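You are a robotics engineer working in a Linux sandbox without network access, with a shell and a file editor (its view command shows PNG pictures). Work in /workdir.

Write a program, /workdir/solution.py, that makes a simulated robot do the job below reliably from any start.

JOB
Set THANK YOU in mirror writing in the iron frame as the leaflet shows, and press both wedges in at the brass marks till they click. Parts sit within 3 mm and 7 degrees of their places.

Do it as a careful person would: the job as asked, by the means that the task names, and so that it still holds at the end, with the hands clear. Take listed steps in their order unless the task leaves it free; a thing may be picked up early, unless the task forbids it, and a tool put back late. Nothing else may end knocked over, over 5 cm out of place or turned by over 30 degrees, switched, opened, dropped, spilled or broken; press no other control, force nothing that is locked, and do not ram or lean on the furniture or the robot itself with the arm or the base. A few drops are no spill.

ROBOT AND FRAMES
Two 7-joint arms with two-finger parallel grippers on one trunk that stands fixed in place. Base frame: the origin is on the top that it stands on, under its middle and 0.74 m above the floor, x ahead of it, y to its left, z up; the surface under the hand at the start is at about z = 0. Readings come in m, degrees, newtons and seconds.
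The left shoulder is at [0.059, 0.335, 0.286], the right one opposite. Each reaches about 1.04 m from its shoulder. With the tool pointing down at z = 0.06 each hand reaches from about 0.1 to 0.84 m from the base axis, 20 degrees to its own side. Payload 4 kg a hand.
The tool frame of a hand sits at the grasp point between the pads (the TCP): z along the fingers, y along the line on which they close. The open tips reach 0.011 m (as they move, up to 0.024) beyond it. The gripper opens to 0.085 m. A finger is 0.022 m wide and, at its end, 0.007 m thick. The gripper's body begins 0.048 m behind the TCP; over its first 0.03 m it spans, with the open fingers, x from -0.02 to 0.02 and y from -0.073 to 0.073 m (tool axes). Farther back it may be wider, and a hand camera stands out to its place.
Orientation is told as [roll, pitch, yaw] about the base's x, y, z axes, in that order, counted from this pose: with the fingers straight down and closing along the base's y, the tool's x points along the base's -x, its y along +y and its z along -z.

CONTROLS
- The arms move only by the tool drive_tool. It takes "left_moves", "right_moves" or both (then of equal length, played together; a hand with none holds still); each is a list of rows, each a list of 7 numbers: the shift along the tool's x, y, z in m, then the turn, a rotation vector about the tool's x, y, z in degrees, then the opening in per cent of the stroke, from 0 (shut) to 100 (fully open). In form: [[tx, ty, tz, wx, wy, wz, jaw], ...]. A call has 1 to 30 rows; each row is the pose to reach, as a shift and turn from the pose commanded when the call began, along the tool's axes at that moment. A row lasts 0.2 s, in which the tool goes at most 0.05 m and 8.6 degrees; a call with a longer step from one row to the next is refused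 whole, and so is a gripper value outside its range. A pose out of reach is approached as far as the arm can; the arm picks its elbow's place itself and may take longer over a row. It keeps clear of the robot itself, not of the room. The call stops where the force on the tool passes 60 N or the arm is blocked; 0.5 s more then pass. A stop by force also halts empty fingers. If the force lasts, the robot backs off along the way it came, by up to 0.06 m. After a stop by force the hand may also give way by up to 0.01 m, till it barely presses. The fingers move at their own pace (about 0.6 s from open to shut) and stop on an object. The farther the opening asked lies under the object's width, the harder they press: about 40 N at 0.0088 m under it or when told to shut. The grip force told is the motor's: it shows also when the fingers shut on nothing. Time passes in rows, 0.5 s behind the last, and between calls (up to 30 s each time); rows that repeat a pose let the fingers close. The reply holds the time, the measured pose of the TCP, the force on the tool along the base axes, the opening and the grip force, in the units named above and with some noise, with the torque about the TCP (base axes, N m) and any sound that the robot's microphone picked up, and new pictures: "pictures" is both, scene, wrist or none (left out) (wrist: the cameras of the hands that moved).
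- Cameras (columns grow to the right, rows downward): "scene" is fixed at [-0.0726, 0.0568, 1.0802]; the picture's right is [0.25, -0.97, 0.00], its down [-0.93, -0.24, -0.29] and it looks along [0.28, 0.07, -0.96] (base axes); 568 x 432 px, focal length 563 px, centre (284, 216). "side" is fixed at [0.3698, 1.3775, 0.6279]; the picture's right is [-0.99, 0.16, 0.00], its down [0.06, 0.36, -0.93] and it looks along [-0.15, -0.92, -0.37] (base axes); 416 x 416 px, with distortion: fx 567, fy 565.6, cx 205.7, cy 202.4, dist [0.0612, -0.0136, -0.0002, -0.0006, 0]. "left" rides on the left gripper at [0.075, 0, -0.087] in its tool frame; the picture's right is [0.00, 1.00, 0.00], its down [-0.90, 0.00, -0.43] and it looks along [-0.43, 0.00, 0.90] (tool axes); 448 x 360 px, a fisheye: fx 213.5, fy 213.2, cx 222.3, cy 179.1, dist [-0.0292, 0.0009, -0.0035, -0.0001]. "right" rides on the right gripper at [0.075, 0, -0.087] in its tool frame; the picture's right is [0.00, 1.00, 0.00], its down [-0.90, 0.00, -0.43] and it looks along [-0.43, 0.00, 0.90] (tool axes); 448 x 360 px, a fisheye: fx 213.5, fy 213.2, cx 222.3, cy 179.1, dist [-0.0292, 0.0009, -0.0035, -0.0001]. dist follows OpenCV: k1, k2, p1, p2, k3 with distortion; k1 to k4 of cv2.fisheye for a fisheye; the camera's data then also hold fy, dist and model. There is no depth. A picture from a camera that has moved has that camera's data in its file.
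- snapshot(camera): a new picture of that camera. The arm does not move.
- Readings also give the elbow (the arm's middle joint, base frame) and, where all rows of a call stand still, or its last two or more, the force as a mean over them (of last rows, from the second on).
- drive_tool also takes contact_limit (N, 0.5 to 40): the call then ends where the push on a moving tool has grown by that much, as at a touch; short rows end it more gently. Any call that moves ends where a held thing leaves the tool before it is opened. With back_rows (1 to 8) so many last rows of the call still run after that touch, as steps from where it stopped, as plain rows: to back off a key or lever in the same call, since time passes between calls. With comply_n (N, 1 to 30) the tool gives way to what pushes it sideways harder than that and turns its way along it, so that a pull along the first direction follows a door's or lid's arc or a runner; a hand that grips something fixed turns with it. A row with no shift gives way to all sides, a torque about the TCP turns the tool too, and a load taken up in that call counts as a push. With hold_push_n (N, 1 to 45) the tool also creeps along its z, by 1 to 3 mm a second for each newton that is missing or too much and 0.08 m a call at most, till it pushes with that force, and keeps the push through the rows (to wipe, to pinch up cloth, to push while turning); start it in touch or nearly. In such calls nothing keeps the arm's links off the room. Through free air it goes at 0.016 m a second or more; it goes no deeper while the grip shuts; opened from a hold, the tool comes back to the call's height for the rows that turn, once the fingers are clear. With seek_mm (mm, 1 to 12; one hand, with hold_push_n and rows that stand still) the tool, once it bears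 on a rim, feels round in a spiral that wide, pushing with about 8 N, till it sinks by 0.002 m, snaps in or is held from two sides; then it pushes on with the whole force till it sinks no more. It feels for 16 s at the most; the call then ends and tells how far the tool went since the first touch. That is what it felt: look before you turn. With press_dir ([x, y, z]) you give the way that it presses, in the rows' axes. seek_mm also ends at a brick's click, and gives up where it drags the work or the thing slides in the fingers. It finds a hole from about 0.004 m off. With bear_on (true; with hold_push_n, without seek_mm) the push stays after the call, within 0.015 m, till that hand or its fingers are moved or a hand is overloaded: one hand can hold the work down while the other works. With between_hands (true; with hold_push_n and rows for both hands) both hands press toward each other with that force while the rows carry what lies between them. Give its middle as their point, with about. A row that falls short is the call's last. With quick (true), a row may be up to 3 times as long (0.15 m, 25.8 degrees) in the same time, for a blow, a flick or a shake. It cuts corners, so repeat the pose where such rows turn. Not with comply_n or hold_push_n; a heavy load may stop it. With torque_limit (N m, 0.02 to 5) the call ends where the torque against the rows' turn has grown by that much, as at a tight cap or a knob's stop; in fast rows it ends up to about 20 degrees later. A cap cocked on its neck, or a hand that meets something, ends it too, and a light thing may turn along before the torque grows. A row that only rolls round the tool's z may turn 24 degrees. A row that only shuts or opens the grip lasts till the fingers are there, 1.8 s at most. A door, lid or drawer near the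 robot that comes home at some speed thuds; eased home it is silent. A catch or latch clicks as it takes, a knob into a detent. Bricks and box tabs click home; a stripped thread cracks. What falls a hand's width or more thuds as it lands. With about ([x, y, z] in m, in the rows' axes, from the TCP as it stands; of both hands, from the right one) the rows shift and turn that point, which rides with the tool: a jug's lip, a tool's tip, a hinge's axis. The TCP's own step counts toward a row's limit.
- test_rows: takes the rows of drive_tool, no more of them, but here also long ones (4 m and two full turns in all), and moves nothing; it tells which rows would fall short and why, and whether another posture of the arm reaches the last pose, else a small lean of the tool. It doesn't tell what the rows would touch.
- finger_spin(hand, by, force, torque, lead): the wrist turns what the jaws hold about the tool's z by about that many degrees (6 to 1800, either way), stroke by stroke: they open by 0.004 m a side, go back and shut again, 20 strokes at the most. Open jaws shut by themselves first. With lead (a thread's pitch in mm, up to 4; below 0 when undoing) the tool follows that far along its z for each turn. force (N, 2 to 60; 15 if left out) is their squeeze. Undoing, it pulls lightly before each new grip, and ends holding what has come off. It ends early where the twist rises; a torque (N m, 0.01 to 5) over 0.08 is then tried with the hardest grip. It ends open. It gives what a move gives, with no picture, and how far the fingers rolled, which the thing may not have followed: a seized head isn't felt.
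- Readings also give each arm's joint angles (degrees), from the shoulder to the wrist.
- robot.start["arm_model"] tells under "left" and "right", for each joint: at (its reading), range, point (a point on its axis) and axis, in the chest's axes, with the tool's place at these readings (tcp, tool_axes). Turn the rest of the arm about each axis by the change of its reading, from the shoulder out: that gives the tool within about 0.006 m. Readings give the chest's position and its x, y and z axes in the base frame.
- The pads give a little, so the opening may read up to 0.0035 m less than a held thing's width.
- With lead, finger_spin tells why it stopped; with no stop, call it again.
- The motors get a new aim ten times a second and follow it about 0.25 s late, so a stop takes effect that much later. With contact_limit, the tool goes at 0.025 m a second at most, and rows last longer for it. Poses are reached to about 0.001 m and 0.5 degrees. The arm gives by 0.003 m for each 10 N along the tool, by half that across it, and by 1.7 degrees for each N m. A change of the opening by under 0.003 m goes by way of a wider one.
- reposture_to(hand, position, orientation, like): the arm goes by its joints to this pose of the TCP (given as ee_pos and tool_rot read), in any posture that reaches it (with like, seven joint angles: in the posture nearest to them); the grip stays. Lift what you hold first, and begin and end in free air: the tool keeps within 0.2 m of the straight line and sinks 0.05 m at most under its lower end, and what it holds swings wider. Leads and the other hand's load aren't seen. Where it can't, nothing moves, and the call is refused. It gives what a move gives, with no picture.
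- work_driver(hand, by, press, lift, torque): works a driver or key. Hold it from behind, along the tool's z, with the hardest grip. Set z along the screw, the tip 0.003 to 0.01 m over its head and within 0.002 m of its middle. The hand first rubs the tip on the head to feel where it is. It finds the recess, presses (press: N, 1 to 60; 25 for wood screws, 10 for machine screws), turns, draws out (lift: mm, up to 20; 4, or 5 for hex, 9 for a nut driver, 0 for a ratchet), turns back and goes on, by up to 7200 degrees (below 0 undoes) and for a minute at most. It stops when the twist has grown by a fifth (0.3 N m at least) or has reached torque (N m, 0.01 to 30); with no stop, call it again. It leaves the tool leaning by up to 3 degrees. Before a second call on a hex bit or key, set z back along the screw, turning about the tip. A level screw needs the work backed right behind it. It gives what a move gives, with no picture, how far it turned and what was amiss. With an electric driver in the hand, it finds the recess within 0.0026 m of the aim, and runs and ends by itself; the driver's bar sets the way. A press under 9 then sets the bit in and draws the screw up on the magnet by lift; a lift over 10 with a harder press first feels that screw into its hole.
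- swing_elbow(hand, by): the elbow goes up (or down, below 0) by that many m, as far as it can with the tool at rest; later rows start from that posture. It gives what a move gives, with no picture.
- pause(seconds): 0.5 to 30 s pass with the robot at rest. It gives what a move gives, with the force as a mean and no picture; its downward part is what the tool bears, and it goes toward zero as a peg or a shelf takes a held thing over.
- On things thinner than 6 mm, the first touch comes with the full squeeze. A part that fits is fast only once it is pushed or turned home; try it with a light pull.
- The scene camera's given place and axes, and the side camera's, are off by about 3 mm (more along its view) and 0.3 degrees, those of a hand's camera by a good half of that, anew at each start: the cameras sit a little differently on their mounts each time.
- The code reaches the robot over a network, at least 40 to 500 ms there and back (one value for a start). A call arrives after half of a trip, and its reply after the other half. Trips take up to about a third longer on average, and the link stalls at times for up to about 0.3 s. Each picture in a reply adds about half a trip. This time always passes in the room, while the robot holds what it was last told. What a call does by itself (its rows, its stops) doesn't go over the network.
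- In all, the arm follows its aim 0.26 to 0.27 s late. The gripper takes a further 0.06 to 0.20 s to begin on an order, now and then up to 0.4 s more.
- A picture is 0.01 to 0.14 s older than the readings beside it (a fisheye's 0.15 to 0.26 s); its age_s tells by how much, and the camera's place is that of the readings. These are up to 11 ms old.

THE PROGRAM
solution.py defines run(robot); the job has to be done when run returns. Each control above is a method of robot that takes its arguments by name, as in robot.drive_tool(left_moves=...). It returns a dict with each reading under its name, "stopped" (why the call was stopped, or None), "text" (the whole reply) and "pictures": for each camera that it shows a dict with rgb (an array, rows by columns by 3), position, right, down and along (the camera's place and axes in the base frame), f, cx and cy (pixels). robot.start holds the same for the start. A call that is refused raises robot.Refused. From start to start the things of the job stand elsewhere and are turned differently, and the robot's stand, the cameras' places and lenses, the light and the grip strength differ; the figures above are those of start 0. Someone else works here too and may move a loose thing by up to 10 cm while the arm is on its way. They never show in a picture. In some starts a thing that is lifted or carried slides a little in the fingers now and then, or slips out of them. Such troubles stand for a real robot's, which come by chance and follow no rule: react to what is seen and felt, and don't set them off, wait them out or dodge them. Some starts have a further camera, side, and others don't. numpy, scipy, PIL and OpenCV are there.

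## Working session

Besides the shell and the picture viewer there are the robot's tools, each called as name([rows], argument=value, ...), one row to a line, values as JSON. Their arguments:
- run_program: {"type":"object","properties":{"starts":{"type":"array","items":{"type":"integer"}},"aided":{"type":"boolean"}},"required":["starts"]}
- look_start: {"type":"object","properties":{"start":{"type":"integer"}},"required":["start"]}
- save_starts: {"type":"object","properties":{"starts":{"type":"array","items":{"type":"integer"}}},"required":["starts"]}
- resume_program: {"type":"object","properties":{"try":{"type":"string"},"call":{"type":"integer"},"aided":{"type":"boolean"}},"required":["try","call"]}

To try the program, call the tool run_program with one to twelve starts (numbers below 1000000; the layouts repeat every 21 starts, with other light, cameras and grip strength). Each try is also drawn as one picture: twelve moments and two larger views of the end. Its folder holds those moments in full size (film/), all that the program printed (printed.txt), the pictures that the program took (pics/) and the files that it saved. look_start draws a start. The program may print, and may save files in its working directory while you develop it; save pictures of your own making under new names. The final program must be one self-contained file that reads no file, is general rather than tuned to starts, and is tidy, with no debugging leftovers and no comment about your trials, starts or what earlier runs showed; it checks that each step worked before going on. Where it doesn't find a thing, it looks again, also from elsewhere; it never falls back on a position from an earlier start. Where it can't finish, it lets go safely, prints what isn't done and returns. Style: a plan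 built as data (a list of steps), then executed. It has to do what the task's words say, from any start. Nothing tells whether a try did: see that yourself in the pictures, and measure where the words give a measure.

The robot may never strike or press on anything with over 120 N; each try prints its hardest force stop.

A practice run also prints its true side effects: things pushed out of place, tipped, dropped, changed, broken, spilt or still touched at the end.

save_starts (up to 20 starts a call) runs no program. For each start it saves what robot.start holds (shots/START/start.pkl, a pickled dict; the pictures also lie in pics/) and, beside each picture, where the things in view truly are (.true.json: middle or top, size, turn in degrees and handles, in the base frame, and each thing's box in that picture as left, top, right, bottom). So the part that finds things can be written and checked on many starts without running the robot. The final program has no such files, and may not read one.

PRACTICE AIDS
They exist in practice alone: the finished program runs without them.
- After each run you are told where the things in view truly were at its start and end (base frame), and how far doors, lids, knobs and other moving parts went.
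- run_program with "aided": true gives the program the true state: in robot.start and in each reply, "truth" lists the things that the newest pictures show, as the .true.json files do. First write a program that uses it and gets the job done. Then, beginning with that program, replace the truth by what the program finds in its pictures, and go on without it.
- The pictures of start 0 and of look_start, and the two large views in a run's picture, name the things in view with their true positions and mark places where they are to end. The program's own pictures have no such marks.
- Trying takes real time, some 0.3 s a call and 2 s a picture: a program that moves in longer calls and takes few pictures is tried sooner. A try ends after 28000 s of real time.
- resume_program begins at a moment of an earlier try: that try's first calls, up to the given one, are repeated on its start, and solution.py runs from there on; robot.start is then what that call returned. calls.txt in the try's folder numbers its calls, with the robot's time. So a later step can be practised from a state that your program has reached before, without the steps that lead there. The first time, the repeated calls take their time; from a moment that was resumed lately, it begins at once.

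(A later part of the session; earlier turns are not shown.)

```bash
cd /workdir && wc -l src/*.py && ls runs | tail -15 && cat dev/cfg.json
```

```text
    85 src/a_geometry.py
   107 src/b_shapes.py
   229 src/c_pictures.py
   236 src/d_room.py
   220 src/e_arms.py
   312 src/f_parts.py
   134 src/g_grips.py
   411 src/h_shop.py
   371 src/i_job.py
  2105 total
020_start41
021_start27
021_start28
021_start34
021_start45
022_start31
022_start33
022_start37
022_start38
022_start39
022_start43
022_start44
022_start46
022_start53
022_start55
{"troubles":8,"cap":1900}
```

```bash
cd /workdir && cat src/a_geometry.py src/b_shapes.py src/c_pictures.py
```

```text
import copy
import itertools
from dataclasses import dataclass, field, replace

import cv2
import numpy as np
from scipy import ndimage
from scipy.optimize import least_squares
from scipy.spatial.transform import Rotation

MM = 0.001
X, Y, Z = np.eye(3)
HANDS = ("left", "right")


# ---------------------------------------------------------------- geometry

def turn(axis, degrees):
    """Rotation matrix about a unit axis."""
    return cv2.Rodrigues(np.radians(degrees) * np.asarray(axis, float))[0]


def turn_vector(rotation):
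    """Rotation vector of a matrix, in degrees."""
    return Rotation.from_matrix(rotation).as_rotvec(degrees=True)


def pose(place=(0, 0, 0), rotation=np.eye(3)):
    result = np.eye(4)
    result[:3, :3] = rotation
    result[:3, 3] = place
    return result


def inverse(frame):
    return pose(-frame[:3, :3].T @ frame[:3, 3], frame[:3, :3].T)


def carry(frame, points):
    """Points given in a frame, expressed in that frame's parent."""
    return np.asarray(points) @ frame[:3, :3].T + frame[:3, 3]


def shifted(frame, shift):
    return pose(frame[:3, 3] + shift, frame[:3, :3])


def nudge(vector):
    """Pose from three shifts in mm and three turns in degrees."""
    return pose(np.asarray(vector[:3]) * MM, cv2.Rodrigues(np.radians(vector[3:6]))[0])


def unit(vector):
    return vector / (np.linalg.norm(vector, axis=-1, keepdims=True) + 1e-12)


def angle_between(a, b):
    return np.degrees(np.arccos(np.clip(unit(a) @ unit(b), -1, 1)))


def heading(vector):
    return np.degrees(np.arctan2(vector[1], vector[0]))


def wrap(degrees):
    return (degrees + 180) % 360 - 180


def apart(a, b):
    """Distance and angle between two poses."""
    cosine = (np.trace(a[:3, :3].T @ b[:3, :3]) - 1) / 2
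    return np.linalg.norm(a[:3, 3] - b[:3, 3]), np.degrees(np.arccos(np.clip(cosine, -1, 1)))


def blend(a, b, share):
    rotation = cv2.Rodrigues(share * np.radians(turn_vector(a[:3, :3].T @ b[:3, :3])))[0]
    return pose(a[:3, 3] + share * (b[:3, 3] - a[:3, 3]), a[:3, :3] @ rotation)


FINGERS_DOWN = np.diag([-1.0, 1.0, -1.0])


def hand_turn(yaw, pitch=0.0):
    """Tool axes at this yaw; a pitch above 0 leans the hand so that its camera rises."""
    return turn(Z, yaw) @ turn(Y, pitch) @ FINGERS_DOWN


# ---------------------------------------------------------------- the things of the job

RELIEF = 2.0 * MM  # how far a letter stands out of its block

# Warmth and greenness of each material over its brightness, and how far the light may shift them.
TINTS = {
    "wood": ((0.47, 0.04), (0.17, 0.04)),
    "ink": ((-0.45, -0.30), (0.20, 0.12)),
    "red": ((0.80, -0.50), (0.20, 0.12)),
    "bar": ((0.55, -0.15), (0.20, 0.05)),
    "brass": ((0.95, 0.20), (0.30, 0.12)),
    "any": ((0.47, 0.0), (0.03, 0.0)),
}


class Shape:
    """A solid as flat faces. A face is (loops of points, outward normal, material, shade);
    faces with the same shade are drawn in one colour."""

    def __init__(self, size, body, relief=(), coloured=True):
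        self.half = np.asarray(size) / 2
        self.radius = np.linalg.norm(self.half)
        self.corners = np.array(list(itertools.product((-1, 1), repeat=3))) * self.half
        self.coloured, self.body_faces = coloured, len(body)
        faces = [*body, *relief]
        loops = [np.asarray(loop, float) for face in faces for loop in face[0]]
        spans = iter(np.split(np.arange(sum(map(len, loops))), np.cumsum([len(loop) for loop in loops])))
        self.points = np.vstack(loops)
        self.loops = [[next(spans) for _ in face[0]] for face in faces]
        self.normals = np.array([face[1] for face in faces])
        self.offsets = np.array([np.dot(face[1], face[0][0][0]) for face in faces])
        materials = {face[3]: face[2] for face in faces}
        self.shades = [list(materials).index(face[3]) + 1 for face in faces]
        self.tints = np.array([TINTS[material] for material in materials.values()])


def prism(loops, low, high, material, shade=None, axes=np.eye(3)):
    """The faces of an outline (anticlockwise, its holes clockwise) drawn out along the third axis."""
    def lifted(loop, height):
        return np.column_stack([loop, np.full(len(loop), height)]) @ axes

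    faces = []
    for loop in loops:
        lower, upper = lifted(loop, low), lifted(loop, high)
        for k in range(len(loop)):
            normal = unit(np.cross(lower[k] - lower[k - 1], axes[2]))
            faces.append(([[lower[k - 1], lower[k], upper[k], upper[k - 1]]], normal, material, shade or len(faces)))
    if shade is None:
        faces.append(([lifted(loop, low) for loop in loops], -axes[2], material, "foot"))
    return faces + [([lifted(loop, high) for loop in loops], axes[2], material, (material, "top"))]


def rectangle(width, depth, x=0.0, y=0.0):
    return np.array([(-1, -1), (1, -1), (1, 1), (-1, 1)]) * (width / 2, depth / 2) + (x, y)


def box(size, material, coloured=True):
    return Shape(size, prism([rectangle(*size[:2])], -size[2] / 2, size[2] / 2, material), coloured=coloured)


def arc(x, y, width, height, start, end, count):
    angles = np.radians(np.linspace(start, end, count))
    return list(zip(x + width * np.cos(angles), y + height * np.sin(angles)))


# Width of each block in mm and the outline of its sign as it prints, in hundredths of the sign's size.
SIGNS = {
    "T": (20, [[(38, 0), (62, 0), (62, 84), (100, 84), (100, 100), (0, 100), (0, 84), (38, 84)]]),
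    "H": (22, [[(0, 0), (25, 0), (25, 42), (75, 42), (75, 0), (100, 0), (100, 100), (75, 100), (75, 59),
                (25, 59), (25, 100), (0, 100)]]),
    "A": (23, [[(0, 0), (21, 0), (31, 26), (69, 26), (79, 0), (100, 0), (63, 100), (37, 100)],
               [(35, 41), (50, 84), (65, 41)]]),
    "N": (21, [[(0, 0), (22, 0), (22, 76), (72, 0), (100, 0), (100, 100), (78, 100), (78, 24), (28, 100), (0, 100)]]),
    "K": (23, [[(0, 0), (22, 0), (22, 36), (35, 46), (74, 0), (100, 0), (51, 58), (96, 100), (70, 100), (22, 55),
                (22, 100), (0, 100)]]),
    "Y": (23, [[(39, 0), (61, 0), (61, 41), (100, 100), (76, 100), (50, 58), (24, 100), (0, 100), (39, 41)]]),
    "O": (22, [arc(50, 50, 51, 51, 0, 337.5, 16), arc(50, 50, 29, 35, 360, 30, 12)]),
    "U": (21, [[*arc(50, 36, 50, 37, 180, 360, 7), (100, 100), (76, 100), *arc(50, 36, 26, 21, 360, 180, 5),
                (24, 100), (0, 100)]]),
    "E": (20, [[(0, 0), (100, 0), (100, 16), (26, 16), (26, 43), (91, 43), (91, 59), (26, 59), (26, 84), (96, 84),
                (96, 100), (0, 100)]]),
    "R": (21, [[(0, 0), (23, 0), (23, 38), (49, 38), (74, 0), (100, 0), (71, 42), *arc(60, 71, 34, 29, -50, 90, 5),
                (0, 100)], [(23, 54), (23, 84), *arc(56, 69, 15, 15, 90, -90, 4)]]),
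    "heart": (22, [[(50, 11), *arc(73, 68, 27, 19, -35, 140, 6), (50, 78), *arc(27, 68, 27, 19, 40, 215, 6)]]),
}


def block(name):
    """A type block: x across the sign, y up the sign, which stands mirrored on top."""
    width, outline = SIGNS[name]
    size = np.array([width, 25, 23]) * MM
    shoulder = size[2] / 2 - RELIEF
    loops = [(np.array(loop[::-1]) / 100 - 0.5) * (3.6 - width, 21.6) * MM for loop in outline]
    paint = "red" if name == "heart" else "ink"
    return Shape(size, prism([rectangle(*size[:2])], -size[2] / 2, shoulder, "wood"),
                 prism(loops, shoulder, size[2] / 2, paint, shade="flank"))


def wedge():
    """A brass wedge: x along it, its thin foot down."""
    profile = np.array([(-2.2, -14), (2.2, -14), (4.5, -6), (4.5, 14), (-4.5, 14), (-4.5, -6)]) * MM
    return Shape(np.array([24, 9, 28]) * MM, prism([profile], -12 * MM, 12 * MM, "brass", axes=np.array([Y, Z, X])))


SHAPES = {**{name: block(name) for name in SIGNS}, "bar": box(np.array([109, 12, 14]) * MM, "bar"), "wedge": wedge()}


# ---------------------------------------------------------------- pictures

CHANNEL_WEIGHTS = np.float32([1.0, 2.0])
FINE = 3  # shapes are drawn this much finer than the picture


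def smooth(image, sigma):
    return cv2.GaussianBlur(image, (0, 0), sigma)


def squared(colour):
    """Squared size of a colour difference, in units of one that starts to count less."""
    return (colour[..., 0] ** 2 + colour[..., 1] ** 2) / 0.09


class View:
    """A picture in colour channels in which table, board, iron and shadows come out as zero."""

    def __init__(self, picture, mount=np.eye(4), hidden=()):
        axes = np.column_stack([picture["right"], picture["down"], picture["along"]])
        self.frame = pose(picture["position"], Rotation.from_matrix(axes).as_matrix()) @ mount
        self.focal = np.array([picture["f"], picture.get("fy", picture["f"])])
        self.middle = np.array([picture["cx"], picture["cy"]])
        self.model, self.dist = picture.get("model"), picture.get("dist")
        rgb = picture["rgb"].astype(np.float32)
        self.valid = self.open_part(rgb.shape[:2], hidden)
        self.channels = self.balanced(rgb)

    @property
    def eye(self):
        return self.frame[:3, 3]

    def reseated(self, mount):
        """The same view with the camera sitting differently on its mount."""
        twin = copy.copy(self)
        twin.frame = self.frame @ mount
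        return twin

    def project(self, points):
        x, y, z = np.moveaxis(carry(inverse(self.frame), points), -1, 0)
        radius = np.hypot(x, y) + 1e-12
        if self.model == "fisheye":
            angle = np.minimum(np.arctan2(radius, z), 1.4)
            reach = angle * np.polyval([*self.dist[::-1], 1], angle ** 2)
        else:
            reach = radius / np.maximum(z, 1e-3)
        return np.stack([x, y], -1) * (reach / radius)[..., None] * self.focal + self.middle

    def open_part(self, size, hidden):
        """The pixels that neither the lens's rim nor the given solids cover."""
        valid = np.ones(size, np.uint8)
        if self.model == "fisheye":
            rows, columns = np.indices(size)
            valid[np.hypot(columns - self.middle[0], rows - self.middle[1]) > 1.01 * self.focal[0]] = 0
        for corners in hidden:
            self.blank(valid, corners)
        return valid.astype(np.float32)

    def blank(self, image, points):
        """Sets to zero what a solid with these corners covers of an image."""
        cv2.fillConvexPoly(image, cv2.convexHull(self.project(points).round().astype(np.int32)), 0)

    def balanced(self, rgb):
        """Warmth, greenness and brightness, white-balanced on the grey things round each pixel."""
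        logs = np.log(smooth(rgb, 1.0) + 4)
        cast = np.dstack([logs[..., 0] - logs[..., 2], logs[..., 1] - (logs[..., 0] + logs[..., 2]) / 2])
        lit = (self.valid > 0) & (logs.mean(-1) > np.log(28))
        usual = np.median(cast[lit & (np.abs(cast - (-0.03, 0.03)) < (0.3, 0.1)).all(-1)], axis=0)
        local = usual
        for sigma, margin in ((24, (0.22, 0.075)), (7, (0.15, 0.07))):
            grey = (lit & (np.abs(cast - local) < margin).all(-1)).astype(np.uint8)
            grey = cv2.erode(grey, np.ones((5, 5), np.uint8)).astype(np.float32)[..., None]
            local = (smooth(cast * grey, sigma) + 0.02 * local) / (smooth(grey, sigma)[..., None] + 0.02)
        red = rgb[..., 0] * np.exp(-local[..., 0] / 2)
        green = rgb[..., 1] * np.exp(-local[..., 1])
        blue = rgb[..., 2] * np.exp(local[..., 0] / 2)
        return np.dstack([red - blue, green - (red + blue) / 2, (red + green + blue) / 3]).astype(np.float32)

    def sample(self, image, points):
        """An image's values at a grid of points in the room, and whether each point is in view."""
        pixels = self.project(points).astype(np.float32)
        return (cv2.remap(image, pixels, None, cv2.INTER_LINEAR),
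                cv2.remap(self.valid, pixels, None, cv2.INTER_LINEAR) > 0.99)


class Patch:
    """The part of a view round one thing, redrawn as a small pinhole picture to compare shapes with."""

    def __init__(self, view, shape, frame, margin=9 * MM, others=()):
        self.view = view
        forward = unit(frame[:3, 3] - view.eye)
        side = max((frame[:3, 0], frame[:3, 1]), key=lambda a: min(np.linalg.norm(np.cross(a, forward)), 0.3))
        down = unit(np.cross(forward, side))
        self.camera = pose(view.eye, np.column_stack([np.cross(down, forward), down, forward]))
        self.to_camera = inverse(self.camera)
        self.distance = np.linalg.norm(frame[:3, 3] - view.eye)
        self.focal = min(view.focal[0], self.distance / (0.55 * MM))
        self.corner = np.zeros(2)
        outline = self.pixels(carry(frame, shape.corners))
        border = margin * self.focal / self.distance
        self.corner = np.floor(outline.min(0) - border)
        self.size = np.minimum(np.ceil(outline.max(0) + border) - self.corner, 400).astype(int)
        rows, columns = np.indices(self.size[::-1])
        rays = np.dstack([columns + self.corner[0], rows + self.corner[1], np.full(rows.shape, self.focal)])
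        channels, seen = view.sample(view.channels, carry(self.camera, rays))
        self.weight = (seen & ~self.covered(shape, frame, others)).astype(np.float32)
        own = self.silhouette(shape, frame)
        self.share = self.weight[own].mean() if own.any() else 0.0
        level = np.mean(channels[..., 2][own]) + 8 if own.any() else 100.0
        self.light = channels[..., 2] / level
        self.colour = channels[..., :2] / level * CHANNEL_WEIGHTS

    def pixels(self, points):
        local = carry(self.to_camera, points)
        return local[:, :2] / np.maximum(local[:, 2:], 0.01) * self.focal - self.corner

    def silhouette(self, shape, frame, grow=0):
        mask = np.zeros(self.size[::-1], np.uint8)
        outline = cv2.convexHull((self.pixels(carry(frame, shape.corners)) * 16).astype(np.int32))
        cv2.fillConvexPoly(mask, outline, 1, cv2.LINE_8, 4)
        return cv2.dilate(mask, np.ones((2 * grow + 1,) * 2, np.uint8)) > 0

    def plain(self):
        """The same patch with all colours alike."""
        twin = copy.copy(self)
        strength = np.linalg.norm(self.colour, axis=-1)
        twin.light = np.clip(4 * strength / (self.light + 0.1) - 0.4, 0, 1) * (0.6 + strength)
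        twin.colour = twin.light[..., None] * np.float32(TINTS["any"][0])
        return twin

    def covered(self, shape, frame, others):
        """The pixels that belong to other things."""
        own = self.silhouette(shape, frame)
        mask = np.zeros(own.shape, bool)
        for other_shape, other_frame in others:
            offset = carry(self.to_camera, other_frame[:3, 3])
            if offset[2] < 0.02 or np.hypot(*offset[:2]) > shape.radius + other_shape.radius + 0.025:
                continue
            theirs = self.silhouette(other_shape, other_frame, grow=2)
            if in_front(self.view.eye, other_shape, other_frame, shape, frame):
                mask |= theirs
            elif other_shape.coloured:
                mask |= theirs & ~own
        return mask

    def labels(self, shape, frame):
        """A fine drawing of a shape in which each face has its colour's number."""
        points = ((self.pixels(carry(frame, shape.points)) * FINE + (FINE - 1) / 2) * 16).astype(np.int32)
        eye = (self.view.eye - frame[:3, 3]) @ frame[:3, :3]
        shown = np.flatnonzero(shape.normals @ eye > shape.offsets)
        if eye[2] < shape.half[2] - RELIEF:
            shown = np.concatenate([shown[shown >= shape.body_faces], shown[shown < shape.body_faces]])
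        labels = np.zeros(self.size[::-1] * FINE, np.uint8)
        for face in shown.tolist():
            cv2.fillPoly(labels, [points[loop] for loop in shape.loops[face]], shape.shades[face], cv2.LINE_8, 4)
        return labels

    def colours(self, shape, labels):
        """Each face's colour (its material's tint at its brightness in the picture) and the shading over it."""
        labels, kernel = labels[1::FINE, 1::FINE].copy(), np.ones((3, 3), np.uint8)
        inner = cv2.erode(labels, kernel) == cv2.dilate(labels, kernel)
        weight = (self.weight * (0.05 + inner) + 1e-6).ravel()
        total, light, warm, green = (np.bincount(labels.ravel(), weight * np.ravel(v), len(shape.tints) + 1)[1:]
                                     for v in (1.0, self.light, self.colour[..., 0], self.colour[..., 1]))
        tint = np.column_stack([warm, green]) / CHANNEL_WEIGHTS / (light[:, None] + 1e-9)
        tint = np.clip(tint, shape.tints[:, 0] - shape.tints[:, 1], shape.tints[:, 0] + shape.tints[:, 1])
        level = np.maximum((light + 0.01) / (total + 0.01), 0.15)
        inside = self.weight * (inner & (labels > 0))
        flat = np.append(0, level).astype(np.float32)[labels]
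        shading = (smooth(self.light * inside, 2.5) + 0.003) / (smooth(flat * inside, 2.5) + 0.003)
        paints = np.zeros((256, 1, 2), np.float32)
        paints[1:len(level) + 1, 0] = tint * CHANNEL_WEIGHTS * level[:, None]
        return paints, cv2.merge([np.clip(shading, 0.5, 2)] * 2)

    def draw(self, labels, colours, blur):
        paints, shading = colours
        fine = cv2.LUT(cv2.merge([labels] * 2), paints)
        coarse = cv2.blur(fine, (FINE, FINE))[1::FINE, 1::FINE]
        return smooth(coarse * shading, np.hypot(blur, 0.9))

    def target(self, blur):
        return smooth(self.colour, blur) if blur else self.colour

    def mismatch(self, shape, frame):
        """What this shape leaves unexplained, and what there is to explain."""
        labels, target = self.labels(shape, frame), self.target(0.6)
        drawn = self.draw(labels, self.colours(shape, labels), 0.6)
        left, whole = (np.log1p(squared(image)) for image in (target - drawn, target))
        return np.array([(left * self.weight).sum(), (whole * self.weight).sum()])


def in_front(eye, shape, frame, other_shape, other_frame):
    """Whether the first box can hide the second, judged by the face that parts them best."""
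    best, answer = -np.inf, False
    for sign, (a, at), (b, bt) in ((-1, (shape, frame), (other_shape, other_frame)),
                                   (1, (other_shape, other_frame), (shape, frame))):
        corners, local_eye = carry(inverse(at) @ bt, b.corners), carry(inverse(at), eye)
        for axis, way in itertools.product(range(3), (1, -1)):
            gap = (way * corners[:, axis]).min() - a.half[axis]
            if gap > best:
                best, answer = gap, sign * (way * local_eye[axis] - a.half[axis]) > 0
    return answer


def descend(patches, shape, placed, count, stages, prior=0.0):
    """Gauss-Newton on the pictures: placed(values) is the shape's pose; the values are about mm."""
    values = np.zeros(count)
    for blur, rounds in stages:
        step = max(0.4, 0.4 * blur)
        for _ in range(rounds):
            matrix, gradient = np.diag(np.ones(count) * prior + 0.02), -prior * values
            frames = [placed(values + shift) for shift in np.vstack([np.zeros(count), step * np.eye(count),
                                                                     -step * np.eye(count)])]
            for patch in patches:
                labels = [patch.labels(shape, frame) for frame in frames]
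                colours = patch.colours(shape, labels[0])
                drawn = np.array([patch.draw(drawing, colours, blur) for drawing in labels])
                error = patch.target(blur) - drawn[0]
                weight = (patch.weight / (1 + squared(error))).repeat(2)
                slopes = (drawn[1:count + 1] - drawn[count + 1:]).reshape(count, -1) / (2 * step)
                matrix += (slopes * weight) @ slopes.T
                gradient += (slopes * weight) @ error.ravel()
            change = np.clip(1.4 * np.linalg.solve(matrix, gradient), -3, 3)
            values = values + change
            if np.abs(change).max() < 0.06 + 0.06 * blur:
                break
    return placed(values)
```

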